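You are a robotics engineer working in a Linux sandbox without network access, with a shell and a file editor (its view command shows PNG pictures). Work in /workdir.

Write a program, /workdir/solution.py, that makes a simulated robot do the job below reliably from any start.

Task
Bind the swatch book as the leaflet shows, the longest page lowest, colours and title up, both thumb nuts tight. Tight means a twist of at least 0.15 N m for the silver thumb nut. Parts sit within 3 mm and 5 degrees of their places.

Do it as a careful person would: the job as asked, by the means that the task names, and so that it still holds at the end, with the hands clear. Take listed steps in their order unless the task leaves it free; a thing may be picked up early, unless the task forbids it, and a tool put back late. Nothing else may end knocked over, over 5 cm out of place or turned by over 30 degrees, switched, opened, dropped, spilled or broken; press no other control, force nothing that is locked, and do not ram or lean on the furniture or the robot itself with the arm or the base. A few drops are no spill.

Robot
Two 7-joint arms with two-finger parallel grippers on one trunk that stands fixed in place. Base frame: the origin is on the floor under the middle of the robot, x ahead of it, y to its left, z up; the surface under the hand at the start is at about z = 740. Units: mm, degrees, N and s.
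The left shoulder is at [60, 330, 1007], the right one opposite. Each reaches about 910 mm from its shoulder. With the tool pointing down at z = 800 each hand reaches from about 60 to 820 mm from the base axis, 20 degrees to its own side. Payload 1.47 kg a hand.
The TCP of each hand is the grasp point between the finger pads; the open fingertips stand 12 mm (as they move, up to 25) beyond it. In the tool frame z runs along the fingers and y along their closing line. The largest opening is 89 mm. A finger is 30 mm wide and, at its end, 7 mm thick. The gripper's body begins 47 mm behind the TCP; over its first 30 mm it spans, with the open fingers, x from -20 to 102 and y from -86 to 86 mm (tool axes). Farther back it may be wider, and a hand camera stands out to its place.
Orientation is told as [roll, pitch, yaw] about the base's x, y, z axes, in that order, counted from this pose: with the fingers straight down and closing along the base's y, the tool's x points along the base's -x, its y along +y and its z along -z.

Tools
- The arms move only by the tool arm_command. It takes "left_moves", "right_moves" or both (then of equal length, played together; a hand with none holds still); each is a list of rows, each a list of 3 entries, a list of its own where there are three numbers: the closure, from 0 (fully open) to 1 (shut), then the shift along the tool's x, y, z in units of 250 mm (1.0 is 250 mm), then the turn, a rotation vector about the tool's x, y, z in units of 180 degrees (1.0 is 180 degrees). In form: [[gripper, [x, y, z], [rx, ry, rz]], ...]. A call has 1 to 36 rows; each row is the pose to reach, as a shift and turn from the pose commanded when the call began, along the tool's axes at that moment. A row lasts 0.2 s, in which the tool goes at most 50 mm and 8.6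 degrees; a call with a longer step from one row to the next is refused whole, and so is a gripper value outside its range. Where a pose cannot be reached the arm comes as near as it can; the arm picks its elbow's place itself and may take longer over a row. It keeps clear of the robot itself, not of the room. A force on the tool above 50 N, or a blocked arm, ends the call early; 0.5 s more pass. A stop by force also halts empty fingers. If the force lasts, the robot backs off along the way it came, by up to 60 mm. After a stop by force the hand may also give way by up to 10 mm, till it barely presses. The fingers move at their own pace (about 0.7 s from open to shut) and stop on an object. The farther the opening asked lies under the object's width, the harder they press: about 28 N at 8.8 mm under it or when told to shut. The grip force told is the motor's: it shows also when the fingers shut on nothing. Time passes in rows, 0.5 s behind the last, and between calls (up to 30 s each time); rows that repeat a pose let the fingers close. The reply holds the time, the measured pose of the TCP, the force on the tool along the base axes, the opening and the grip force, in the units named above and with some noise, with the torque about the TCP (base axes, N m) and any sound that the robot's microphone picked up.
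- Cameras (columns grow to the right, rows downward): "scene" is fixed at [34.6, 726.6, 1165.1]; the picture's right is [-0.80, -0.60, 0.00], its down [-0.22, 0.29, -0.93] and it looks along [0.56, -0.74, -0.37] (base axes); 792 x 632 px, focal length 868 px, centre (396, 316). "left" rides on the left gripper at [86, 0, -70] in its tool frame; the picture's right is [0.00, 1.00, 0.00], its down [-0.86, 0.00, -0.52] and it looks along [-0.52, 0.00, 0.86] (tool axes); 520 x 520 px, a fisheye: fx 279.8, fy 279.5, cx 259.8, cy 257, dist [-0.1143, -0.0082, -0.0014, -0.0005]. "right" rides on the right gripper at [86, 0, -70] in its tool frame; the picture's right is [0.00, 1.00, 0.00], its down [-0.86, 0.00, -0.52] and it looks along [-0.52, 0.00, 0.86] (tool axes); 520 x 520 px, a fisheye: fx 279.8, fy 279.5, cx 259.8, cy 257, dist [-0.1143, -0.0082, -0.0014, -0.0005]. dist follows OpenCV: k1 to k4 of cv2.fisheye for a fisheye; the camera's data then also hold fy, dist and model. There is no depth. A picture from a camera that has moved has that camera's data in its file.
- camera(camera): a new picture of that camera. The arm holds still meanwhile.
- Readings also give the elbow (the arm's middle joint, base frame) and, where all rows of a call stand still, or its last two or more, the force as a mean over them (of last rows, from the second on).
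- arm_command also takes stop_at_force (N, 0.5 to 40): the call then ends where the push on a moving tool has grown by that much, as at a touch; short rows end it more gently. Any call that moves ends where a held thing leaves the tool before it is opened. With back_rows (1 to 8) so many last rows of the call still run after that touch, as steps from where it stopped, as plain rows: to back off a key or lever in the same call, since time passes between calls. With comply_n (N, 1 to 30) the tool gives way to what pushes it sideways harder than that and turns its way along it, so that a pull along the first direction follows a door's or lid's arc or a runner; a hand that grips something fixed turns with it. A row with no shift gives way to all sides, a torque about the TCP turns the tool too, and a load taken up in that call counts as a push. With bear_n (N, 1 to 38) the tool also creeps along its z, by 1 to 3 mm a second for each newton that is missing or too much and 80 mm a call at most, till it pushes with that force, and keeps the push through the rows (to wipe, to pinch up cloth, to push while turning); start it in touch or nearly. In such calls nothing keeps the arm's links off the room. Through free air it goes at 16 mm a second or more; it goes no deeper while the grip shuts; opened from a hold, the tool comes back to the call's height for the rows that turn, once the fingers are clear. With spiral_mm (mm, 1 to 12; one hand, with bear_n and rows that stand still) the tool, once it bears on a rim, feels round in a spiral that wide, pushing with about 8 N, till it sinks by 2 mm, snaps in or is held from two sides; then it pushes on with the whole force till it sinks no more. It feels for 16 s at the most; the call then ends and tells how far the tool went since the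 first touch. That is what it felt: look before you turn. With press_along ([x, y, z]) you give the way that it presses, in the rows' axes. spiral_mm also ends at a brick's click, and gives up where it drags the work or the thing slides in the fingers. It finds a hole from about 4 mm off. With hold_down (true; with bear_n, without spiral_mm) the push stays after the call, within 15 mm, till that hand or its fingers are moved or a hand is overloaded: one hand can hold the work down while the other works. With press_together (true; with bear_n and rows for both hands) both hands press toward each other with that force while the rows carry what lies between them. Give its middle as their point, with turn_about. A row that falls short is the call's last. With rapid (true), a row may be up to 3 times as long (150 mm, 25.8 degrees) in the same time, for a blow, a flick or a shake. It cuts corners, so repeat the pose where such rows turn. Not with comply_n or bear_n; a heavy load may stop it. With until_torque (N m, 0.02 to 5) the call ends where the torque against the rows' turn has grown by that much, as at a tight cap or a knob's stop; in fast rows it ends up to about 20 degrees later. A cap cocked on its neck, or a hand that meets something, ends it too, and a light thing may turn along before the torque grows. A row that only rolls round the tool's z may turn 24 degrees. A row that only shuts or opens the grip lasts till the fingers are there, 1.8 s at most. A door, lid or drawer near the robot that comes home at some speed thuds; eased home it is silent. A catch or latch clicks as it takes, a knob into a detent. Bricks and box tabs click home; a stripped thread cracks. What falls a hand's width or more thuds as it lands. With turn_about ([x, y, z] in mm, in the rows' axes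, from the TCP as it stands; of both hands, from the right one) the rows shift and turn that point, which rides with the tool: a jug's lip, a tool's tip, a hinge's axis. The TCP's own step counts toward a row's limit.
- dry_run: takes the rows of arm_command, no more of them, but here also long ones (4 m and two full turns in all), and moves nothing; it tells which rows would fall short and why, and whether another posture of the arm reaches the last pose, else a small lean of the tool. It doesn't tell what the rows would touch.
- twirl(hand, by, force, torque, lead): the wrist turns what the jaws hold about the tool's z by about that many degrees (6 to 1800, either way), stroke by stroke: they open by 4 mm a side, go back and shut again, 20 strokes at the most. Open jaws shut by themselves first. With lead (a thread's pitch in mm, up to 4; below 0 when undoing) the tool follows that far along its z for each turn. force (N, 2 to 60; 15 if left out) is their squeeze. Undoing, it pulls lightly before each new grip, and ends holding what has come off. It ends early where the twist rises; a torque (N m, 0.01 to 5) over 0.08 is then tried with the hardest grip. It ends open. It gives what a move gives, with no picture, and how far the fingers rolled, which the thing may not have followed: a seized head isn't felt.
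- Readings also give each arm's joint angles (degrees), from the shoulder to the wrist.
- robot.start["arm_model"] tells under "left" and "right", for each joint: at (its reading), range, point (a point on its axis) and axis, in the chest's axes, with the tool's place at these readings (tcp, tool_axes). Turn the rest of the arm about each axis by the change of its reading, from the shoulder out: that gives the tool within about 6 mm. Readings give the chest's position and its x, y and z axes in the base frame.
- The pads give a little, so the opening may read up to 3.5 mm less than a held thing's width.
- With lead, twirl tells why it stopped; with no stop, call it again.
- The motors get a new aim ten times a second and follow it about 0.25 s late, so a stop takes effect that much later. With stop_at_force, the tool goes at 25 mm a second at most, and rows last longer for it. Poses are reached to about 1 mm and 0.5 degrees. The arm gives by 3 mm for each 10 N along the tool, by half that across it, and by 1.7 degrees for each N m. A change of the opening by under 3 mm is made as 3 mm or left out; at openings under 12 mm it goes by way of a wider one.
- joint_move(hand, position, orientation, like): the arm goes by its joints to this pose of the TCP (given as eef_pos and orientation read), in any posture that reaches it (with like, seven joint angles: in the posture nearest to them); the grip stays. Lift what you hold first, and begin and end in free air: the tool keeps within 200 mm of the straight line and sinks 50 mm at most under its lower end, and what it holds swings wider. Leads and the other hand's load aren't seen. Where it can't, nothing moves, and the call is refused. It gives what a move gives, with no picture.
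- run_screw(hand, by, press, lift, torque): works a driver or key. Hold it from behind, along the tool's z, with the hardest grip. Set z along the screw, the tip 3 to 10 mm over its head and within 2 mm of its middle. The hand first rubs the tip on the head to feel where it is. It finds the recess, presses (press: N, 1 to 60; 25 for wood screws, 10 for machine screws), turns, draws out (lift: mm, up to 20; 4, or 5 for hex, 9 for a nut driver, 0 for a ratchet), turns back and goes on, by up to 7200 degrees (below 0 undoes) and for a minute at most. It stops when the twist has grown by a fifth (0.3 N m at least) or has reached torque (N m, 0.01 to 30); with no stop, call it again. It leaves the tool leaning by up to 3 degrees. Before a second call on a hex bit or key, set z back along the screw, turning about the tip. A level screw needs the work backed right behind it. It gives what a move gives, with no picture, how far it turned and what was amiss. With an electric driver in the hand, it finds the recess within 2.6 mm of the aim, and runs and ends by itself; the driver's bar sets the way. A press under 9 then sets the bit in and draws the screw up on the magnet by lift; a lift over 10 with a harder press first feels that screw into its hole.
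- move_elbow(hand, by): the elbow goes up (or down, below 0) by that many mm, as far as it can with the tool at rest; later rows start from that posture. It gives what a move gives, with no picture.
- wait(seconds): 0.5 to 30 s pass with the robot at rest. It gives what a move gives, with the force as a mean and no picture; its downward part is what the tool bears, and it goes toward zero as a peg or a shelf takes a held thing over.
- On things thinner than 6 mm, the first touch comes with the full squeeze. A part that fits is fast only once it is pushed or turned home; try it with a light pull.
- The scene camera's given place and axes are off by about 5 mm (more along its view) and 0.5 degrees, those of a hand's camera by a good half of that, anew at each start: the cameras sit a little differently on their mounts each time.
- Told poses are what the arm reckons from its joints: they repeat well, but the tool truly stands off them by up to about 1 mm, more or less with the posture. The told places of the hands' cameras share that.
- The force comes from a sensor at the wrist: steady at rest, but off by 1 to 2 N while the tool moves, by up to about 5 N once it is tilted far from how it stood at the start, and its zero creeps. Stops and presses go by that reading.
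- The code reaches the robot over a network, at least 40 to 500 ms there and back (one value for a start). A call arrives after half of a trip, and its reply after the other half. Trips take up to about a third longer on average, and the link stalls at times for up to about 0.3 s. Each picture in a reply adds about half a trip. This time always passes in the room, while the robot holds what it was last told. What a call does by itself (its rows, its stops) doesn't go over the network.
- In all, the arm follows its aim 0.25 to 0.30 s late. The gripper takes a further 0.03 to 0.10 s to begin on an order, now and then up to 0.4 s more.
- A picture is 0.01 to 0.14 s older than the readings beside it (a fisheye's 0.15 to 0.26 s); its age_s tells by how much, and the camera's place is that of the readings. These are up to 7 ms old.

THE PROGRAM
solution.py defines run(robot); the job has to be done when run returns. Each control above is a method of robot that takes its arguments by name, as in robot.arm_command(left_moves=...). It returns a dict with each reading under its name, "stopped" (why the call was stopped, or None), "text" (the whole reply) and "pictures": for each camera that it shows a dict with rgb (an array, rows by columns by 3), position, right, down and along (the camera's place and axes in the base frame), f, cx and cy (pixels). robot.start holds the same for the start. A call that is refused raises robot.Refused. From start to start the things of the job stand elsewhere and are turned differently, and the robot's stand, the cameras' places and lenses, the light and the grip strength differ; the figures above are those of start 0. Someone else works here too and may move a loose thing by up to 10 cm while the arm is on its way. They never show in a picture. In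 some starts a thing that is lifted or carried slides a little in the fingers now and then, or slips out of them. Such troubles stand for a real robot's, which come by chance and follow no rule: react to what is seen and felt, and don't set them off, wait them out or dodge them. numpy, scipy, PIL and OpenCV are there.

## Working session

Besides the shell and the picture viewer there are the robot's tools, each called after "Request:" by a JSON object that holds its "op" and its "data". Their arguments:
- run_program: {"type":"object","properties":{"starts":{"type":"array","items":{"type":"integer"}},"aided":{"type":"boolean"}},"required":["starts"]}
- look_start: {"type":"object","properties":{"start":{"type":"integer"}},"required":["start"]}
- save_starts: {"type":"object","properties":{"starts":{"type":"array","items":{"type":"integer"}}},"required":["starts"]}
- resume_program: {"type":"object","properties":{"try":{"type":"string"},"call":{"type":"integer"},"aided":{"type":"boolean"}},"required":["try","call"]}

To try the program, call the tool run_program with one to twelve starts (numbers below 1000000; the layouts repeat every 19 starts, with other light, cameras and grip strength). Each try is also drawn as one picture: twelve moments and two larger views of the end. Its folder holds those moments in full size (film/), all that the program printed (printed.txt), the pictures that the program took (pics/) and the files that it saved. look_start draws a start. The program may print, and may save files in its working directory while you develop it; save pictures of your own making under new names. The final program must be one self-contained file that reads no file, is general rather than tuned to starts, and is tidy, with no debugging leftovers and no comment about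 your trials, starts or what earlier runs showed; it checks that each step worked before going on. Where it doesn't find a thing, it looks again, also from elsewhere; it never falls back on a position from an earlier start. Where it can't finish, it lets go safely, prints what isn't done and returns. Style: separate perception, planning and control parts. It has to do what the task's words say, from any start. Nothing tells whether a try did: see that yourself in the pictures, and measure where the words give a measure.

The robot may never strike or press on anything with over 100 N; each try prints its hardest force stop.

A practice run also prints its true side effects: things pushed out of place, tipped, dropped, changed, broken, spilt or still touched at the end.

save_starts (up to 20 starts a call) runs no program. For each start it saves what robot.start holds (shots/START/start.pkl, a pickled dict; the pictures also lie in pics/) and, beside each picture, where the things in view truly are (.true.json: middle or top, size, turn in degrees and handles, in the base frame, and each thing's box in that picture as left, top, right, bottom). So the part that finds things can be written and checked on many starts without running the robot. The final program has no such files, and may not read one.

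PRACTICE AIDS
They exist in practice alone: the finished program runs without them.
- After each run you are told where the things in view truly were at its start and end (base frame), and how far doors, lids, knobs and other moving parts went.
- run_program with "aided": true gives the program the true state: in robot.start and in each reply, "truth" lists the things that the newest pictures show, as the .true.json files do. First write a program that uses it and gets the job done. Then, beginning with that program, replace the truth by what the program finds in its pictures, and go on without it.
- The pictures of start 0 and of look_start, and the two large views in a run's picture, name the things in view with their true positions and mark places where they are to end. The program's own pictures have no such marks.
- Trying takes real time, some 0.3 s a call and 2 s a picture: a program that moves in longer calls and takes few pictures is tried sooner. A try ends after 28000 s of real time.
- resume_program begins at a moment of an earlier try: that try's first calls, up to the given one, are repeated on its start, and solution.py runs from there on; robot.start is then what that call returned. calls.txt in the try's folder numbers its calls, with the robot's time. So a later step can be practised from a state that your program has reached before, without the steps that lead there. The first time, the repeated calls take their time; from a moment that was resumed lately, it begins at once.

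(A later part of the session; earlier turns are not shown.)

```bash
cd /workdir/dev && cat p0_geometry.py p2_planning.py
```

```text
"""Binds a swatch book: four pages and a cover go over the posts of the back, then two thumb nuts.

Units are mm, degrees and N. A part's frame has its origin in the middle of its top face and z up;
a plate's x runs along its length and its y towards the spine.
"""
from collections import Counter
from dataclasses import dataclass, field
from itertools import product

import cv2
import numpy as np
from scipy.ndimage import gaussian_filter1d
from scipy.spatial.transform import Rotation

# ======================================================================================
# Geometry
# ======================================================================================

X, Y, Z = np.eye(3)
DOWN = np.diag([-1.0, 1.0, -1.0])  # the tool's axes with the fingers straight down, at no yaw


def unit(v):
    return v / np.maximum(np.linalg.norm(v, axis=-1, keepdims=True), 1e-9)


def turn(axis, degrees):
    return Rotation.from_rotvec(np.asarray(axis, float) * degrees, degrees=True).as_matrix()


def heading(v):
    return float(np.degrees(np.arctan2(v[1], v[0])))


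def wrapped(degrees):
    return (degrees + 180.0) % 360.0 - 180.0


def angle_between(a, b):
    return float(np.degrees(np.arctan2(np.linalg.norm(np.cross(a, b)), a @ b)))


def shortest_turn(a, b):
    """The smallest rotation that takes direction a to direction b."""
    return turn(unit(np.cross(a, b)), angle_between(a, b))


class Pose:
    """A rigid placement. `a @ b` composes two poses; `a @ points` places points."""

    def __init__(self, R=np.eye(3), t=(0.0, 0.0, 0.0)):
        self.R, self.t = np.array(R, float), np.array(t, float)

    def __matmul__(self, other):
        if isinstance(other, Pose):
            return Pose(self.R @ other.R, self.R @ other.t + self.t)
        return np.asarray(other, float) @ self.R.T + self.t

    def inv(self):
        return Pose(self.R.T, -self.R.T @ self.t)

    def moved(self, shift):
        return Pose(self.R, self.t + shift)

    def at_height(self, z):
        return Pose(self.R, [self.t[0], self.t[1], z])

    def nudged(self, step):
        """Shifted by step[:3] and turned by the rotation vector step[3:6], both in its own frame."""
        return self @ Pose(turn(step[3:6], 1.0), step[:3])

    def turned(self, R, about):
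        return Pose(R @ self.R, about + R @ (self.t - about))

    def levelled(self):
        return Pose(turn(Z, self.yaw), self.t)

    @property
    def yaw(self):
        return heading(self.R[:, 0])

    @property
    def tilt(self):
        return angle_between(self.R[:, 2], Z)


@dataclass
class Box:
    pose: Pose
    low: tuple
    high: tuple

    def hides(self, eye, points):
        """Which of the points lie behind this box, seen from the eye."""
        to_box = self.pose.inv()
        start, way = to_box @ eye, (points - eye) @ self.pose.R
        way = np.where(np.abs(way) < 1e-9, 1e-9, way)
        a, b = (np.array(self.low) - start) / way, (np.array(self.high) - start) / way
        enter, leave = np.minimum(a, b).max(-1), np.maximum(a, b).min(-1)
        return (enter < leave) & (leave > 0) & (enter < 1)

    def distance(self, points):
        local = self.pose.inv() @ points
        return np.linalg.norm(local - np.clip(local, self.low, self.high), axis=-1)

    def points(self):
        return self.pose @ list(product(*np.linspace(self.low, self.high, 4).T))


# ======================================================================================
# The parts and the gripper
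# ======================================================================================

@dataclass(frozen=True)
class Part:
    name: str
    look: str
    width: float
    thickness: float
    length: float = 150.0
    corner: float = 4.0
    spine: float = 13.0

    def holes(self):
        """The middles of the two holes (of the two posts, for the back) in the top face."""
        y = self.width / 2 - self.spine
        return np.array([[-POST_SPAN / 2, y, 0.0], [POST_SPAN / 2, y, 0.0]])

    def middle(self, pose):
        return pose @ (-self.thickness / 2 * Z)

    def box(self, pose, margin=0.0):
        half = np.array([self.length, self.width]) / 2 + margin
        return Box(pose, (*-half, -self.thickness), (*half, 0.0))


BOARD = Part("project board", "board", 300.0, 8.0, length=720.0, corner=1.0)
BACK = Part("book back", "wood", 71.0, 6.0, length=156.0, corner=5.0, spine=15.0)
PAGES = [Part("blue page", "blue", 59.0, 3.0), Part("teal page", "teal", 51.0, 3.0),
         Part("orange page", "orange", 43.0, 3.0), Part("pink page", "pink", 35.0, 3.0)]
COVER = Part("cover", "black", 27.0, 4.0)
LEAVES = PAGES + [COVER]
NUT = Part("thumb nut", "light", 24.0, 14.0, length=24.0)
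POST_SPAN, POST_HEIGHT, POST_RADIUS, HOLE_RADIUS = 100.0, 25.0, 3.0, 3.7
NUT_DISC, NUT_CHAMFER, NUT_PITCH = 9.0, 1.0, 1.0  # a nut is a knurled disc on a narrower boss
BOSS_RADIUS, BORE_RADIUS = 7.0, 3.1
POST_TIP = 3.0  # the unthreaded end of a post, which a nut slips over
RAIL_HEIGHT, RAIL_SPAN = 11.0, 90.0
TABLE_Z = 740.0
BOARD_Z = TABLE_Z + BOARD.thickness

MAX_OPENING = 88.8


def finger_reach(opening):
    """How far the fingertips stand beyond the TCP; they swing on 55 mm links."""
    sideways = 35.5 - (MAX_OPENING - opening) / 2
    return float(np.sqrt(55.0 ** 2 - sideways ** 2)) - 30.2


def hand_boxes(tool, opening):
    """A gripper with its camera."""
    return gripper_boxes(tool, opening) + [Box(tool, (60, -22, -100), (105, 22, -66))]


def gripper_boxes(tool, opening):
    """Body, fingers and links of a gripper as boxes."""
    half, tip = opening / 2, finger_reach(opening)
    boxes = [Box(tool, (-40, -60, -260), (45, 60, -52))]
    for side in (-1, 1):
        for x, y, z in (((-16.5, 16.5), (half - 1, half + 9), (tip - 18, tip + 1)),
                        ((-17, 17), (half - 1, half + 15), (tip - 45, tip - 18)),
                        ((-22, 22), (half - 3, half + 50), (-55, tip - 45))):
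            low, high = sorted((side * y[0], side * y[1]))
            boxes.append(Box(tool, (x[0], low, z[0]), (x[1], high, z[1])))
    return boxes


# ======================================================================================
# Planning
# ======================================================================================

MAX_STRETCH = 635.0
CARRY_Z = BOARD_Z + BACK.thickness + POST_HEIGHT + 12  # the lowest point of a hand or its load on the way
TWIRL_OPENING = NUT.width + 12
TWIRL_WINDING, TWIRL_STROKE = 315.0, 135.0  # keep the turning hand's camera away from the holding hand


def seat(leaf):
    """A bound leaf's pose in the frame of the back."""
    height = sum(layer.thickness for layer in LEAVES[:LEAVES.index(leaf) + 1])
    return Pose(t=BACK.holes()[0] - leaf.holes()[0] + height * Z)


def nut_seat(post):
    """A tight nut's pose in the frame of the back."""
    return Pose(t=BACK.holes()[post] + (seat(COVER).t[2] + NUT.thickness) * Z)


def post_top(post):
    return BACK.holes()[post] + POST_HEIGHT * Z


def is_seated(leaf, pose, book):
    off = book.inv() @ (pose @ leaf.holes()) - seat(leaf) @ leaf.holes()
    return (np.abs(off) < (2.0, 2.0, 4.0)).all() and angle_between(pose.R[:, 2], book.R[:, 2]) < 4


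@dataclass
class Bench:
    """What is known of the things on the table."""
    board: Pose = field(default_factory=lambda: Pose(turn(Z, -90), (560, 0, BOARD_Z)))
    plates: dict = field(default_factory=dict)
    rails: dict = field(default_factory=dict)
    nuts: list = field(default_factory=list)
    bound: list = field(default_factory=list)
    fastened: list = field(default_factory=list)

    @property
    def book(self):
        return self.plates[BACK]

    @property
    def top(self):
        return ([BACK] + self.bound)[-1]

    def put(self, part, pose):
        """Notes where a part has left the hand."""
        if part is NUT:
            self.nuts.append(pose)
        else:
            self.plates[part] = pose
            self.plates.update({leaf: self.book @ seat(leaf) for leaf in self.bound})

    def known_nuts(self):
        return [NUT.middle(nut) for nut in self.nuts + [self.book @ nut_seat(post) for post in self.fastened]]

    def stack(self, book):
        return [leaf.box(book @ seat(leaf)) for leaf in self.bound]

    def on_book(self, point):
        return BACK.box(self.book).distance(np.append(point[:2], self.book.t[2])) == 0

    def landmarks(self):
        """Boxes round all that is known to stand out in a picture of the board."""
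        corners = product((-BOARD.length / 2, BOARD.length / 2), (-BOARD.width / 2, BOARD.width / 2), [0.0])
        return self.obstacles() + [Box(self.board @ Pose(t=corner), (-4, -4, -4), (4, 4, 8)) for corner in corners]

    def obstacles(self, without=None):
        """Boxes round everything but the part that has the pose `without`."""
        leaflet = Box(self.board @ Pose(turn(X, -22), (0, BOARD.width / 2 + 15, -8)), (-280, 0, 0), (280, 50, 320))
        boxes = [leaflet] + [NUT.box(nut) for nut in self.nuts if nut is not without]
        boxes += [plate.box(pose) for plate, pose in self.plates.items() if pose is not without and plate not in self.bound]
        if self.book is not without:
            boxes += self.stack(self.book) + [NUT.box(self.book @ nut_seat(post)) for post in (0, 1)]
        for (leaf, pose), x in product(self.rails.items(), (-RAIL_SPAN / 2, RAIL_SPAN / 2)):
            boxes.append(Box(pose, (x - 5, -leaf.width / 2, -RAIL_HEIGHT), (x + 5, leaf.width / 2, 0)))
        return boxes


@dataclass
class Load:
    """A part in the jaws: its pose in the tool's frame, and the pose that it was taken from."""
    part: Part
    held: Pose
    origin: Pose

    @property
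    def cant(self):
        """How far the part is from square to the fingers."""
        return angle_between(self.held.R[:, 2], -Z)


def lowest_point(boxes):
    return min(box.points()[:, 2].min() for box in boxes)


def clearance(boxes, obstacles):
    points = np.vstack([box.points() for box in boxes])
    return min(float(obstacle.distance(points).min()) for obstacle in obstacles)


def lean_of(tool):
    return shortest_turn(-Z, tool.R[:, 2])


def yaw_of(tool):
    return heading((lean_of(tool).T @ tool.R @ DOWN)[:, 0])


def upright_tool(point, yaw):
    return Pose(turn(Z, yaw) @ DOWN, point)


def pinch(part, depth, yaw=0.0, along=0.0):
    """The tool in a part's frame, shut on its width with the fingertips `depth` under its top."""
    return upright_tool((along, 0.0, finger_reach(part.width) - depth), yaw)


def opening_for(part, tool):
    """How far the jaws open to take a part: less where that would put one finger much lower than the other."""
    return min(part.width + (16.0 if abs(tool.R[2, 1]) < 0.12 else 8.0), MAX_OPENING)


def finger_sink(part, tool):
    """How far the lower fingertip sinks as the jaws shut on a part."""
    opening = opening_for(part, tool)
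    rise = abs(tool.R[2, 1]) * (opening - part.width) / 2
    return max(finger_reach(part.width) - finger_reach(opening) + 0.4 - rise, 0.0)


class Reach:
    """Where one arm can go. `side` is 1 for the left arm and -1 for the right one."""

    def __init__(self, shoulder, side):
        self.shoulder, self.side = shoulder, side

    def stretch(self, tool):
        """The distance that upper arm and forearm have to span."""
        axis = tool.R[:, 2]
        span = self.shoulder - (tool.t - 247.0 * axis)
        return float(np.hypot(span @ axis, np.linalg.norm(np.cross(span, axis)) - 76.0))

    def bearing(self, point):
        return heading(point - self.shoulder)

    def winding(self, tool):
        """How far the wrist is wound from its stop, 0 to 360, with the elbow up."""
        return self.side * (yaw_of(tool) - self.bearing(tool.t)) % 360

    def wound(self, point, winding):
        return upright_tool(point, self.bearing(point) + self.side * winding)

    def leaned(self, tool, about=None, axis=None):
        """The tool, leaned about a point no more than it takes to be in reach, and that lean."""
        about = tool.t if about is None else about
        outward = unit(np.cross(tool.t - self.shoulder, Z))
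        axis = outward if axis is None else axis * np.sign(axis @ outward)
        for lean in range(46):
            leaned = tool.turned(turn(axis, lean), about)
            if self.stretch(leaned) <= MAX_STRETCH:
                break
        return leaned, lean

    def viewpoint(self, point, rise, winding):
        """The tool pose from which the camera looks down on a point from about `rise` + 70 mm up."""
        tool = self.wound(point + rise * Z, winding)
        return self.leaned(tool.moved(tool.R[:, 0] * 0.3 * (rise - 110) * (rise > 110)), point)[0]


def path(start, target, yaw_change, step):
    """Poses from one tool pose to another, at most `step` mm and 8 degrees apart."""
    leans = [Rotation.from_matrix(lean_of(tool)).as_rotvec(degrees=True) for tool in (start, target)]
    angle = np.hypot(yaw_change, np.linalg.norm(leans[1] - leans[0])) * 1.05
    count = int(np.ceil(max(np.linalg.norm(target.t - start.t) / step, angle / 8.0, 1)))
    return [Pose(turn(leans[0] + share * (leans[1] - leans[0]), 1.0) @ turn(Z, yaw_of(start) + share * yaw_change) @ DOWN,
                 start.t + share * (target.t - start.t)) for share in np.arange(1, count + 1) / count]


def nut_grips(pose):
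    """The ways to pinch a nut's disc. A tilted nut is taken by its two sides that still stand upright. If it
    lies on its side or its face, the hand leans the same way and takes it with the fingers' lower corners."""
    disc = pose @ (-NUT_DISC / 2 * Z)
    lean, aside = (np.interp(pose.tilt, (60, 90, 180), values) for values in ((0, 30, 30), (0, 4, 11)))
    ways = product([heading(pose.R[:, 2])], (0, 180)) if 6 < pose.tilt < 170 else product(range(0, 360, 15), [180])
    return [Pose(turn(Z, way) @ turn(Y, lean), disc) @ pinch(NUT, 5.0, yaw, -aside) for way, yaw in ways]


def plan_grip(reach, bench, part, pose):
    """The best tool pose at which to shut the jaws on a part."""
    if part is NUT:
        tools = [(tool, 0.0) for tool in nut_grips(pose)]
    else:
        frame = pose if pose.tilt > 2.5 else pose.levelled()
        tools = [(frame @ pinch(part, 6.0, yaw, along), abs(along) / 5) for yaw, along in product((0, 180), (0, -18, 18))]
    obstacles, plans = bench.obstacles(without=pose), []
    for tool, cost in tools:
        tool = reach.leaned(tool, part.middle(pose), None if part is NUT else tool.R[:, 0])[0]
        slant = abs(tool.R[:, 1] @ pose.R[:, 2]) * part.width / 2
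        tool = tool @ Pose(t=slant * Z)
        room = clearance(hand_boxes(tool, opening_for(part, tool)), obstacles)
        winding = reach.winding(tool)
        cost += 2 * slant + 2 * max(10 - room, 0) + abs(winding - 110) / 60 + 2 * max(abs(winding - 180) - 150, 0)
        plans.append((cost, tool))
    return min(plans, key=lambda plan: plan[0])[1]


def free_spots(bench, part, without):
    """Level poses on the board with room for the part and the fingers round it."""
    obstacles, half = bench.obstacles(without), np.array([part.length, part.width]) / 2 + (25 if part is NUT else 4)
    spots = [bench.board @ Pose(t=(x, y, part.thickness)) for x, y in
             product(np.arange(-320, 321, 10), np.arange(-140, 141, 10)) if abs(y) + half[1] < BOARD.width / 2]
    margin = 30.0 if part is NUT else 10.0
    return [spot for spot in spots if clearance([part.box(spot)], obstacles) > margin
            and min(part.box(spot).distance(box.points()).min() for box in obstacles) > margin]


def book_in_reach(reaches, book):
    """Whether each arm can turn the nut on its side, and lay a leaf with little lean."""
    return all(reach.stretch(book @ nut_seat(post) @ pinch(NUT, -5.0)) <= MAX_STRETCH
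               and reach.leaned(book @ seat(COVER) @ pinch(COVER, -10.0))[1] <= 5 for post, reach in enumerate(reaches))


def plan_work_place(reaches, bench):
    """The nearest free place at which both arms can work on the book, or None."""
    spots = [Pose(bench.book.R, spot.t) for spot in free_spots(bench, BACK, bench.book)]
    spots = [spot for spot in spots if book_in_reach(reaches, spot.moved(5 * X))]
    return min(spots, key=lambda spot: np.linalg.norm(spot.t - bench.book.t), default=None)


def plan_rest(reaches, bench, load):
    """Where the first of these arms can put its load down so that each can take it again with upright fingers."""
    part, origin = load.part, load.origin
    if part is NUT:
        spots = free_spots(bench, NUT, origin)
    else:
        taken = [pose.t for plate, pose in bench.plates.items() if plate is not part and plate not in bench.bound]
        spots = [rails.moved(part.thickness * Z) for rails in bench.rails.values()
                 if part is not BACK and all(np.linalg.norm(rails.t - other) > 55 for other in taken)]

    def cost(spot):
        stretches = [reach.stretch(spot @ pinch(part, -40.0)) for reach in reaches]
        cramped = max(420 - stretches[0], 0) if load.cant > 55 else 0
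        return (20 * max(max(stretches) + 15 - MAX_STRETCH, 0) + 3 * cramped + 1e3 * bench.on_book(spot.t)
                + np.linalg.norm(spot.t - origin.t))

    return min(spots + [origin.levelled()] * (part is not NUT or not spots), key=cost)


def plan_release(reach, bench, load, spot):
    """The tool pose that puts a load on a spot. A canted one is turned so far that it falls level, or as far
    as the hand can lean: the camera mustn't meet the board."""
    part = load.part
    tool, middle = spot @ load.held.inv(), part.middle(spot)
    lean = min(load.cant, max(load.cant - 22, 30), 63 if tool.R[2, 0] > 0 else 30)
    tool = tool.turned(turn(unit(np.cross(tool.R[:, 2], -Z)), load.cant - lean), middle)
    tool = tool.moved(max(BOARD_Z - lowest_point(hand_boxes(tool, part.width)), 0) * Z)
    obstacles = bench.obstacles(without=load.origin)

    def cost(turned):
        room = clearance(hand_boxes(turned, part.width + 9), obstacles)
        return abs(reach.winding(turned) - 180) / 10 + max(reach.stretch(turned) - MAX_STRETCH, 0) + 3 * max(5 - room, 0)

    yaws = range(0, 360, 20) if part is NUT else [0]
    return reach.leaned(min((tool.turned(turn(Z, yaw), middle) for yaw in yaws), key=cost), middle)[0]


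def plan_sighting(book, held, ahead):
    """An upright tool pose with the held leaf beside its place, so that the back's edges show."""
    toward_camera = np.sign(book.R[:, 0] @ (book @ held.inv()).R[:, 0])
    tool = book @ Pose(t=(-12 * toward_camera, ahead, 0)) @ held.inv()
    return upright_tool(tool.t, yaw_of(tool)).at_height(BOARD_Z)


def plan_laying(reach, book, leaf, held, rise):
    """The tool pose that has the held leaf's holes so far above their seat."""
    place = book @ seat(leaf).moved(rise * Z)
    return reach.leaned(place @ held.inv(), place @ leaf.holes().mean(0), place.R[:, 0])[0]


def plan_nut_carry(reach, held, foot):
    """The tool pose, wound up for a stroke, that has the foot of the held nut at a point."""
    tool = reach.wound(foot, TWIRL_WINDING)
    return tool.moved(foot - tool @ held @ (-NUT.thickness * Z))


def plan_stroke(reach, book, post, height):
    """The tool pose, wound up for a stroke, at a nut that stands so high above its seat."""
    return reach.wound(book @ nut_seat(post) @ pinch(NUT, 9.5 - height).t, TWIRL_WINDING)


def plan_hold(reach, book):
    """The shut fingers, leaned away from the other hand, on the front steps at their end of the book."""
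    lean = turn(Y, -32 * reach.side)
    tip = np.array([-52.0 * reach.side, -20.0, seat(PAGES[2]).t[2] + 4])
    return book @ upright_tool(tip + finger_reach(0) * Z, -90).turned(lean, tip)
```

```bash
cd /workdir/dev && cat p3_control.py
```

```text
# ======================================================================================
# Control: one arm
# ======================================================================================

class Setback(Exception):
    """A step didn't work; it may be tried again after a new look."""


class Dropped(Setback):
    def __init__(self, part, pose):
        super().__init__(f"the {part.name} slipped out of the fingers")
        self.part, self.pose = part, pose.levelled().at_height(BOARD_Z + part.thickness)


class Arm:
    """An arm with its gripper and its camera."""

    def __init__(self, robot, hand):
        self.robot, self.hand = robot, hand
        side = 1 if hand == "left" else -1
        self.reach = Reach(np.array(robot.start["chest position"]) + robot.start["arm_model"][hand]["point"][0], side)
        self.correction = Pose()
        self.opening = MAX_OPENING
        self.load = None
        self.note(robot.start)

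    def note(self, reply):
        """Takes in the readings of a reply, and returns why its call was stopped."""
        angles = reply[f"{self.hand}_orientation"]
        self.tool = Pose(Rotation.from_euler("xyz", angles, degrees=True).as_matrix() @ DOWN, reply[f"{self.hand}_eef_pos"])
        self.width, self.joints = reply[f"{self.hand}_width"], reply[f"{self.hand}_joint angles"]
        self.force = np.array(reply[f"{self.hand}_force"], float)
        return reply["stopped"]

    def play(self, poses, **options):
        """Passes through tool poses; returns why it stopped early, if it did."""
        closure, start = 1 - self.opening / MAX_OPENING, self.tool
        for first in range(0, len(poses), 20):
            steps = [start.inv() @ pose for pose in poses[first:first + 20]]
            rows = [[closure, (step.t / 250).tolist(), (Rotation.from_matrix(step.R).as_rotvec() / np.pi).tolist()]
                    for step in steps]
            stopped = self.note(self.robot.arm_command(**{f"{self.hand}_moves": rows}, **options))
            if stopped:
                return stopped
            start = start @ steps[-1]
        return None

    def path_to(self, target, step):
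        """The way to a pose on which the wrist doesn't run into its stop."""
        reach = self.reach
        roughly = (reach.side * (reach.winding(target) - 180 - self.joints[6])
                   + reach.bearing(target.t) - reach.bearing(self.tool.t))
        change = wrapped(yaw_of(target) - yaw_of(self.tool))
        if abs(change) > 10:
            change += 360 * round((roughly - change) / 360)
        return path(self.tool, target, change, step)

    def error(self, target):
        return np.linalg.norm(target.t - self.tool.t), np.degrees(Rotation.from_matrix(target.R.T @ self.tool.R).magnitude())

    def move(self, target, step=40.0):
        for _ in range(2):
            stopped = self.play(self.path_to(target, step))
            self.check_load()
            if stopped:
                raise Setback(f"the {self.hand} arm was {stopped}")
            if max(self.error(target)) < 5:
                return
        raise Setback(f"the {self.hand} arm fell short")

    def settle(self, target):
        """The arm goes in steps of about 1 mm and half a degree; this finds the step nearest to a pose."""
        for _ in range(5):
            miss, yaw = target.t - self.tool.t, wrapped(yaw_of(target) - yaw_of(self.tool))
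            if np.linalg.norm(miss[:2]) < 0.6 and abs(miss[2]) < 0.7 and abs(yaw) < 0.35:
                break
            self.play([Pose(turn(Z, 0.7 * yaw * (abs(yaw) >= 0.35)) @ self.tool.R, self.tool.t + 0.7 * miss)])
        self.check_load()

    def feel(self, shift, force=3.5, step=1.5):
        """Shifts slowly; returns whether it touched something on the way."""
        stopped = self.play(path(self.tool, self.tool.moved(shift), 0.0, step), stop_at_force=force)
        self.check_load()
        return bool(stopped)

    def lowest(self, tool):
        return lowest_point(hand_boxes(tool, self.width) + ([self.load.part.box(tool @ self.load.held)] if self.load else []))

    def raised(self, tool):
        """The pose from which a tool pose is approached and to which it is left, clear of all parts."""
        return self.reach.leaned(tool.moved(max(CARRY_Z - self.lowest(tool), 0) * Z))[0]

    def rise(self):
        if self.lowest(self.tool) < CARRY_Z - 3:
            self.move(self.raised(self.tool), 12.0)

    def travel(self, target):
        """Goes up, over and down to a pose."""
        self.rise()
        over = self.raised(target)
        sag = max(CARRY_Z - 4 - min(map(self.lowest, self.path_to(over, 40.0))), 0)
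        if sag > 0:
            self.move(self.reach.leaned(self.tool.moved(sag * Z))[0])
            self.move(self.reach.leaned(over.moved(sag * Z))[0], 30.0)
        self.move(over, 30.0 if self.load else 45.0)
        if max(self.error(target)) > 2:
            self.move(target, 10.0)

    def arrive(self, target):
        """Travels to a pose at which the arm is to work, and sees that its shoulder has room to turn."""
        self.travel(target)
        if abs(self.joints[0]) > 110:
            self.straighten()
            self.travel(target)

    def set_jaws(self, opening):
        self.opening = float(np.clip(opening, 0, MAX_OPENING))
        self.play([self.tool])

    def holds(self, part):
        return abs(self.width - part.width) < 4.5

    def check_load(self):
        if self.load and not self.holds(self.load.part):
            load, self.load = self.load, None
            raise Dropped(load.part, self.tool @ load.held)

    def take(self, part, pose, grip):
        """Pinches a part from above and lifts it. The fingertips sink as they shut, so the hand first
        feels how deep they can go."""
        if self.load:
            raise Setback(f"the {self.load.part.name} is still in the fingers")
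        opening = opening_for(part, grip)
        sink, approach = finger_sink(part, grip), grip @ Pose(t=-22 * Z)
        self.rise()
        self.set_jaws(opening)
        self.travel(approach)
        self.settle(approach)
        self.feel((22 + sink) * grip.R[:, 2])
        if sink - (grip.inv() @ self.tool.t)[2] > 4.5:
            raise Setback(f"the fingers met something beside the {part.name}")
        self.play([self.tool.moved(-sink * grip.R[:, 2])])
        self.set_jaws(part.width - 10)
        if not self.holds(part):
            self.set_jaws(max(opening, self.width + 6))
            raise Setback(f"the fingers didn't shut on the {part.name}")
        self.load = Load(part, self.tool.inv() @ pose, pose)
        self.rise()

    def let_go(self):
        """Opens the jaws a little and draws the hand out; returns where the part was."""
        load, self.load = self.load, None
        self.set_jaws(load.part.width + 9)
        pose = self.tool @ load.held
        self.rise()
        return pose

    def put_down(self, tool):
        """Lowers the load till it or the fingers touch down, and lets go."""
        self.travel(tool.moved(20 * Z))
        self.feel(-35 * Z)
        return self.let_go()

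    def look(self):
        self.play([self.tool])
        picture = self.robot.camera(camera=self.hand)["pictures"][self.hand]
        return View(picture, self.correction, self.tool, gripper_boxes(self.tool, self.width))

    def look_from(self, tool):
        self.rise()
        if not self.load:
            self.opening = MAX_OPENING
        self.travel(tool)
        return self.look()

    def park(self):
        home = self.reach.wound(self.reach.shoulder + (430, 170 * self.reach.side, -50), 110)
        if self.error(home)[0] > 20:
            self.rise()
            self.move(home)

    def straighten(self):
        """Brings the arm, high over the table, into a posture with the elbow up."""
        tool = self.reach.wound(self.reach.shoulder + (450, -100 * self.reach.side, -40), 150)
        self.rise()
        if self.tool.t[2] < tool.t[2] - 50:
            self.play(self.path_to(self.reach.leaned(self.tool.at_height(tool.t[2] - 50))[0], 40.0))
        self.note(self.robot.joint_move(hand=self.hand, position=tool.t.tolist(), orientation=[0.0, 0.0, wrapped(yaw_of(tool))],
                                        like=[12.0, 5.0, 0.0, 110.0, 0.0, 65.0, -30.0]))


# ======================================================================================
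# Control: looking
# ======================================================================================

class Scout:
    """Carries the hand cameras about and keeps the model of the bench up to date."""

    def __init__(self, arms, bench):
        self.arms, self.bench = arms, bench
        self.book_heights = {}

    def engage(self, arm):
        """Clears the other arm out of this one's way."""
        for other in self.arms:
            if other is not arm:
                other.park()
        return arm

    def nearest_arm(self, point):
        return self.engage(min(self.arms, key=lambda arm: np.linalg.norm(arm.reach.shoulder - point)))

    def overviews(self, attempt):
        """A picture of each half of the board, from another place at each attempt."""
        ahead, rise, winding = ((0, 230, 180), (-70, 200, 60), (60, 260, 150), (-90, 300, 300))[attempt % 4]
        views = []
        for arm in self.arms:
            point = self.bench.board @ (-190 * arm.reach.side, ahead, 0)
            views.append(arm.look_from(arm.reach.viewpoint(point, rise, winding)))
        return views

    def survey(self):
        """Finds the board, the plates with the rails under them, and the nuts that are plain to see."""
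        bench, board = self.bench, None
        for attempt in range(5):
            views = self.overviews(attempt)
            board = board or search_board(views, bench.board)
            if board is None:
                continue
            bench.board = board
            for plate in [BACK] + LEAVES:
                fit = None if plate in bench.plates else search_plate(views, plate, board, (860, 440))
                if fit:
                    bench.plates[plate] = fit.pose.levelled()
            if len(bench.plates) == len(LEAVES) + 1:
                bench.nuts = [Pose(t=point) for point in upright_nuts(views, board.moved(NUT.thickness * Z), (760, 340), 2)]
                bench.rails = {leaf: bench.plates[leaf].at_height(BOARD_Z + RAIL_HEIGHT) for leaf in LEAVES}
                return
        raise Setback("not found: " + ", ".join(plate.name for plate in [BACK] + LEAVES if plate not in bench.plates))

    def calibrate(self, arm):
        """Finds how the arm's camera sits on its mount, from several views of one page."""
        reach = self.engage(arm).reach
        page = min(PAGES, key=lambda page: abs(np.linalg.norm(self.bench.plates[page].t - reach.shoulder) - 450))
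        arm.correction = Pose()
        pose = self.locate(arm, page)
        views = []
        for rise, winding, lean in ((150, 110, 0), (65, 45, 0), (60, 110, 22), (50, 180, -22), (65, 240, 0), (50, 300, 0)):
            tool = reach.wound(pose.t + rise * Z, winding)
            views.append(arm.look_from(reach.leaned(tool.turned(turn(tool.R[:, 1], lean), pose.t), pose.t)[0]))
        correction, pose, agreement = fit_camera_mount(views, page, pose)
        if agreement < 0.75:
            raise Setback(f"the views of the {page.name} don't agree")
        arm.correction, self.bench.plates[page] = correction, pose

    def over(self, arm, pose, rise):
        """The tool pose above a plate with the camera at one of its ends."""
        tools = [upright_tool(pose.t + rise * Z, pose.yaw + half_turn) for half_turn in (0, 180)]
        return arm.reach.leaned(min(tools, key=lambda tool: abs(arm.reach.winding(tool) - 140)), pose.t)[0]

    def search(self, arm, plate):
        """Looks for a plate that isn't where it was: first nearby, then all over the board."""
        last = self.bench.plates[plate]
        fit = search_plate([arm.look_from(arm.reach.viewpoint(last.t, 190, 150))], plate, last.levelled(), (420, 420))
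        for attempt in range(4):
            fit = fit or search_plate(self.overviews(attempt), plate, self.bench.board, (900, 500))
        if fit is None:
            raise Setback(f"the {plate.name} wasn't found")
        self.bench.plates[plate] = fit.pose

    def locate(self, arm, plate, keep_view=False):
        """The pose of a plate, from close above it."""
        for _ in range(4):
            guess = self.bench.plates[plate]
            view = self.engage(arm).look_from(self.over(arm, guess, 60))
            fit = best_plate_fit([view], plate, guess, FREE, 8)
            if fit is None:
                self.search(arm, plate)
                continue
            self.bench.plates[plate] = fit.pose
            if np.linalg.norm(fit.pose.t - guess.t) < 20:
                return (fit.pose, view) if keep_view else fit.pose
        raise Setback(f"the {plate.name} can't be made out")

    def locate_book(self, arm, top):
        """Finds the topmost plate of the book, and the back under it."""
        bench = self.bench
        pose, view = self.locate(arm, top, keep_view=True)
        guess = (pose if top is BACK else pose @ seat(top).inv()).levelled().at_height(BOARD_Z + BACK.thickness)
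        cover = bench.stack(guess) + ([] if top is BACK else [top.box(pose)])
        fit = fit_plate([view], BACK, guess, (5, 5, 1.5, 0.3, 0.3, 3), 3, cover)
        if fit.outline > 0.6:
            bench.plates[BACK] = fit.pose.levelled()
            self.book_heights.setdefault(arm, fit.pose.t[2])
        elif top in bench.bound:
            bench.plates[BACK] = guess
        return pose, view

    def sight_load(self, arm, views):
        """Measures, in the same pictures, how the load sits in the hand and where the book lies."""
        bench, load = self.bench, arm.load
        load.held = self.fit_load(views[-1], load)
        for view in views:
            view.blockers.append(load.part.box(view.tool @ load.held, 2.0))
        guess = self.book_for(arm)
        fit = fit_plate(views, BACK, guess, (5, 5, 0.3, 0.1, 0.1, 3), 3, bench.stack(guess))
        if fit.outline < 0.6 or max(fit.doubt[:2]) > 0.4:
            raise Setback("the book isn't where it was")
        bench.plates[BACK] = fit.pose.levelled()

    def book_for(self, arm):
        """The book at the height at which this arm's camera sees it."""
        return self.bench.book.at_height(self.book_heights[arm])

    @staticmethod
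    def fit_load(view, load):
        """The load's pose in the frame of the tool."""
        part, guess = load.part, view.tool @ load.held
        fit = fit_held_nut(view, guess) if part is NUT else fit_plate([view], part, guess, FREE, 8)
        if (fit.marks if part in (NUT, COVER) else fit.outline) < 0.7:
            raise Setback(f"the {part.name} can't be made out in the fingers")
        return view.tool.inv() @ fit.pose

    def examine_nut(self, arm, near):
        """The pose of the nut near a point, from two or three sides, or None."""
        views = []
        for rise, winding, back in ((100, 110, 50), (80, 40, 0), (80, 230, 0)):
            tool = arm.reach.viewpoint(near, rise, winding)
            views.append(arm.look_from(arm.reach.leaned(tool.moved(-back * tool.R[:, 0]), near)[0]))
            fit = best_nut_fit(views, near, self.bench.known_nuts()) if len(views) > 1 else None
            if fit and (len(views) == 3 or (fit.pose.tilt < 6 and fit.outline > 0.75)):
                return settled_nut(views, fit.pose)
        return None

    def find_nuts(self, count):
        """Looks over the board unless so many loose nuts are known, and further afield as long as none is."""
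        bench = self.bench
        for attempt in range(1, 5):
            if len(bench.nuts) >= (count if attempt == 1 else 1):
                return
            views, size = self.overviews(attempt), (780, 340) if attempt < 3 else (1000, 400)
            spots = upright_nuts(views, bench.board.moved(NUT.thickness * Z), size, 4)
            spots += small_things(views, bench.board.moved(5 * Z), size, bench.landmarks(), 3)
            if attempt == 2:
                spots += list(bench.book @ np.outer((-55, 0, 55), X) + 20 * Z)
            for point in spots:
                if len(bench.nuts) < count and all(np.linalg.norm((point - nut)[:2]) > 28 for nut in bench.known_nuts()):
                    bench.nuts += filter(None, [self.examine_nut(self.nearest_arm(point), point)])
        if not bench.nuts:
            raise Setback("no loose thumb nut was found")

    def nut_height(self, view, post):
        """How far the nut on a post stands above its seat; None if there is no nut on that post."""
        target = self.bench.book @ nut_seat(post)
        fits = [fit_nut([view], target.moved(z * Z), (0.5, 0.5, 3, 0.5, 0.5, 0.5)) for z in (0, 3, 6)]
        fit = max(fits, key=lambda fit: fit.outline)
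        return fit.pose.t[2] - target.t[2] if fit.outline > 0.7 else None


# ======================================================================================
# The job
# ======================================================================================

FULL_TWIST, LEAST_TWIST = 0.23, 0.17  # N m; a nut is tight from 0.15 on


class Binder:
    def __init__(self, robot):
        self.robot = robot
        self.arms = [Arm(robot, "left"), Arm(robot, "right")]
        self.reaches = [arm.reach for arm in self.arms]
        self.bench = Bench()
        self.scout = Scout(self.arms, self.bench)
        self.home = None

    def bind(self):
        steps = [("find the parts", self.prepare), ("bring the book into reach", self.fetch_book)]
        steps += [(f"thread the {leaf.name}", lambda leaf=leaf: self.thread(leaf)) for leaf in LEAVES]
        steps += [(f"tighten the {arm.hand} thumb nut", lambda post=post: self.fasten(post)) for post, arm in enumerate(self.arms)]
        steps += [("put the book back in its place", self.return_book)]
        for done, (name, step) in enumerate(steps):
            if not self.attempt(name, step):
                print("Not done: " + "; ".join(name for name, _ in steps[done:]))
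                break
        else:
            print("The swatch book is bound.")
        self.attempt("clear the hands", self.clear_hands)

    def attempt(self, name, step):
        """Repeats a step till it tells that it is done, or till the same setback has come too often."""
        troubles = Counter()
        for _ in range(14):
            try:
                if step():
                    return True
            except (Setback, self.robot.Refused) as trouble:
                self.note(f"To {name}", trouble)
                self.recover()
                troubles[str(trouble)] += 1
                if troubles[str(trouble)] == 5:
                    break
        return False

    def note(self, when, trouble):
        print(f"{when}: {trouble}")
        if isinstance(trouble, Dropped):
            self.bench.put(trouble.part, trouble.pose)

    def recover(self):
        """Frees the hands and gives the arms a fresh posture."""
        arms = sorted(self.arms, key=lambda arm: arm.load is not None)
        for remedy, arm in product((self.withdraw, Arm.straighten, self.lay_aside), arms):
            try:
                remedy(arm)
            except (Setback, self.robot.Refused) as trouble:
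                self.note("While recovering", trouble)

    def withdraw(self, arm):
        self.lay_aside(arm)
        arm.park()

    def clear_hands(self):
        for arm in self.arms:
            self.withdraw(arm)
        return True

    def prepare(self):
        for arm in self.arms:
            arm.straighten()
        self.scout.survey()
        for arm in self.arms:
            self.scout.calibrate(arm)
        return True

    def pick(self, arm, part, pose):
        arm.take(part, pose, plan_grip(arm.reach, self.bench, part, pose))

    def place(self, arm, spot):
        part = arm.load.part
        pose = self.scout.engage(arm).put_down(plan_release(arm.reach, self.bench, arm.load, spot))
        self.bench.put(part, pose.levelled().at_height(spot.t[2]))

    def lay_aside(self, arm, taker=None):
        """Puts the arm's load, if it has one, where it or another arm can take it anew."""
        if arm.load:
            self.place(arm, plan_rest([arm.reach, (taker or arm).reach], self.bench, arm.load))

    def move_book(self, target):
        bench, scout = self.bench, self.scout
        arm = scout.nearest_arm(bench.book.t)
        scout.locate_book(arm, bench.top)
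        self.home = self.home or bench.book
        self.pick(arm, BACK, bench.book)
        self.place(arm, target)
        scout.locate_book(arm, bench.top)

    def fetch_book(self):
        if not book_in_reach(self.reaches, self.bench.book):
            place = plan_work_place(self.reaches, self.bench)
            if place is None:
                raise Setback("there is no room for the book in reach of both arms")
            self.move_book(place)
            return False
        for arm in self.arms:
            self.scout.locate_book(arm, BACK)
        return len(self.scout.book_heights) == len(self.arms)

    def return_book(self):
        if self.home and np.linalg.norm((self.home.t - self.bench.book.t)[:2]) > 5:
            self.move_book(self.home)
            return False
        return True

    def thread(self, leaf):
        """One try at getting a leaf over the posts and down on the stack."""
        bench, scout = self.bench, self.scout
        arm = scout.nearest_arm(bench.plates[leaf].t)
        self.pick(arm, leaf, scout.locate(arm, leaf))
        if arm.load.cant < 7:
            sightings = [arm.raised(plan_sighting(bench.book, arm.load.held, ahead)) for ahead in (-22, 26)]
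            arm.arrive(sightings[0])
            scout.sight_load(arm, [arm.look(), arm.look_from(sightings[1])])
        if arm.load.cant >= 7:
            self.lay_aside(arm)
            return False
        self.lower_leaf(arm, leaf)
        arm.let_go()
        bench.put(leaf, bench.book @ seat(leaf))
        if not is_seated(leaf, scout.locate_book(arm, leaf)[0], bench.book):
            raise Setback(f"the {leaf.name} doesn't lie on the stack")
        bench.bound.append(leaf)
        return True

    def lower_leaf(self, arm, leaf):
        """Lowers the held leaf over the posts, again and a little aside while it stays on top of one."""
        book, held = self.bench.book, arm.load.held
        clear = POST_HEIGHT - seat(leaf).t[2] + leaf.thickness
        for aside in (0 * X, 0.8 * X, -0.8 * X):
            tool = plan_laying(arm.reach, book @ Pose(t=aside), leaf, held, clear + 4)
            arm.travel(tool)
            arm.settle(tool)
            arm.feel(-(clear + 6) * Z, 3.0, 1.2)
            if (book.inv() @ arm.tool @ held @ leaf.holes())[:, 2].max() - leaf.thickness < POST_HEIGHT - POST_TIP:
                return
        raise Setback(f"the {leaf.name} stands on a post")

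    def fasten(self, post):
        """One try at getting a nut on a post, and tight."""
        bench, scout = self.bench, self.scout
        arm, holder = self.arms[post], self.arms[1 - post]
        height = scout.nut_height(scout.locate_book(arm, COVER)[1], post)
        if height is not None:
            arm.set_jaws(TWIRL_OPENING)
            arm.arrive(plan_stroke(arm.reach, bench.book, post, height))
            self.hold_book(holder)
        elif self.fetch_nut(arm, 2 - post):
            height = self.start_nut(arm, holder, post)
        else:
            return False
        tight = self.run_down(arm, post, height)
        arm.rise()
        holder.rise()
        height = scout.nut_height(scout.locate_book(arm, COVER)[1], post)
        if not tight or height is None or height > 1.5:
            raise Setback("the nut isn't down and tight")
        bench.fastened.append(post)
        return True

    def fetch_nut(self, arm, needed):
        """Takes a nut; returns whether it is now square in this arm's jaws."""
        bench, scout = self.bench, self.scout
        scout.find_nuts(needed)
        nut = min(bench.nuts, key=lambda nut: np.linalg.norm(nut.t - arm.reach.shoulder))
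        bench.nuts.remove(nut)
        upright = arm.reach.stretch(upright_tool(nut.t + 30 * Z, 0)) <= MAX_STRETCH
        taker = scout.engage(arm) if upright else scout.nearest_arm(nut.t)
        pose = scout.examine_nut(taker, NUT.middle(nut) + NUT.thickness / 2 * Z)
        if pose is None:
            raise Setback("the nut isn't where it was")
        self.pick(taker, NUT, pose)
        if taker is arm and arm.load.cant < 2:
            return True
        self.lay_aside(taker, arm)
        return False

    def gauge_nut(self, arm, post):
        """Rests the held nut on the cover, which tells how deep it sits in the jaws; returns a view of that."""
        load = arm.load
        spot = self.scout.book_for(arm) @ ((0.35, 1, 1) * BACK.holes()[post] + seat(COVER).t[2] * Z)
        arm.arrive(plan_nut_carry(arm.reach, load.held, spot + 20 * Z))
        if not arm.feel(-27 * Z, 3.0):
            raise Setback("the nut missed the cover")
        load.held.t[2] = (arm.tool.inv() @ spot)[2] - NUT.thickness
        view = arm.look()
        load.held = self.scout.fit_load(view, load)
        return view

    def start_nut(self, arm, holder, post):
        """Slips the held nut over the tip of a post and has the book held; returns the nut's height over its seat."""
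        load = arm.load
        for _ in range(3):
            gauging = self.gauge_nut(arm, post)
            over = plan_nut_carry(arm.reach, load.held, self.bench.book @ post_top(post) + 12 * Z)
            self.scout.sight_load(arm, [gauging, arm.look_from(over)])
            if load.cant > 4 or abs(load.held.t[0]) > 8 or load.held.t[2] + NUT.thickness < finger_reach(NUT.width) + 1.5:
                raise Setback("the nut sits askew in the fingers")
            slipped_on = self.probe_post(arm, post)
            self.hold_book(holder)  # also before lifting: a nut that is part way on takes the book along
            if slipped_on:
                return POST_HEIGHT - POST_TIP - seat(COVER).t[2]
            arm.rise()
            holder.park()
        raise Setback("the nut doesn't go over the post")

    def probe_post(self, arm, post):
        """Lowers the held nut on a post, again and a little aside while it stays on top; returns whether it slipped on."""
        load, top = arm.load, self.bench.book @ post_top(post)
        for aside in 0.8 * np.array([0 * X, 0 * X, X, -X, Y, -Y, 2 * X, -2 * X]):
            tool = plan_nut_carry(arm.reach, load.held, top + 3 * Z + arm.tool.R @ aside)
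            arm.move(tool, 10.0)
            arm.settle(tool)
            arm.feel(-(POST_TIP + 7) * Z, 3.0, 1.0)
            sunk = top[2] - (arm.tool @ load.held @ (-NUT.thickness * Z))[2]
            slid = np.linalg.norm(self.scout.fit_load(arm.look(), load).t - load.held.t)
            if sunk > POST_TIP / 2 or slid > 0.8:
                return abs(sunk - POST_TIP) < POST_TIP / 2 and slid < 2
        return False

    def hold_book(self, arm):
        tool = plan_hold(arm.reach, self.bench.book)
        arm.set_jaws(0)
        arm.arrive(tool.moved(15 * Z))
        if not arm.feel(-25 * Z):
            raise Setback("the holding hand missed the book")
        arm.play([arm.tool] * 5, bear_n=12, press_along=(-Z @ arm.tool.R).tolist(), hold_down=True)

    def run_down(self, arm, post, height):
        """Turns the nut under the hand down its thread; returns whether it came tight."""
        arm.load, twist, stops = None, FULL_TWIST, 0
        arm.set_jaws(TWIRL_OPENING)
        while stops < 2 and height > -3:
            arm.move(plan_stroke(arm.reach, self.bench.book, post, max(height, 0)))
            stopped = arm.note(self.robot.twirl(hand=arm.hand, by=TWIRL_STROKE, force=15, torque=twist, lead=NUT_PITCH))
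            if stopped and "torque" not in stopped:
                raise Setback(stopped)
            stops += bool(stopped)
            if not stopped:
                height -= NUT_PITCH * TWIRL_STROKE / 360
            if not stopped and height < -0.2:  # the fingers slip before they give this twist
                twist = max(twist - 0.03, LEAST_TWIST)
        return stops == 2


def run(robot):
    Binder(robot).bind()
```

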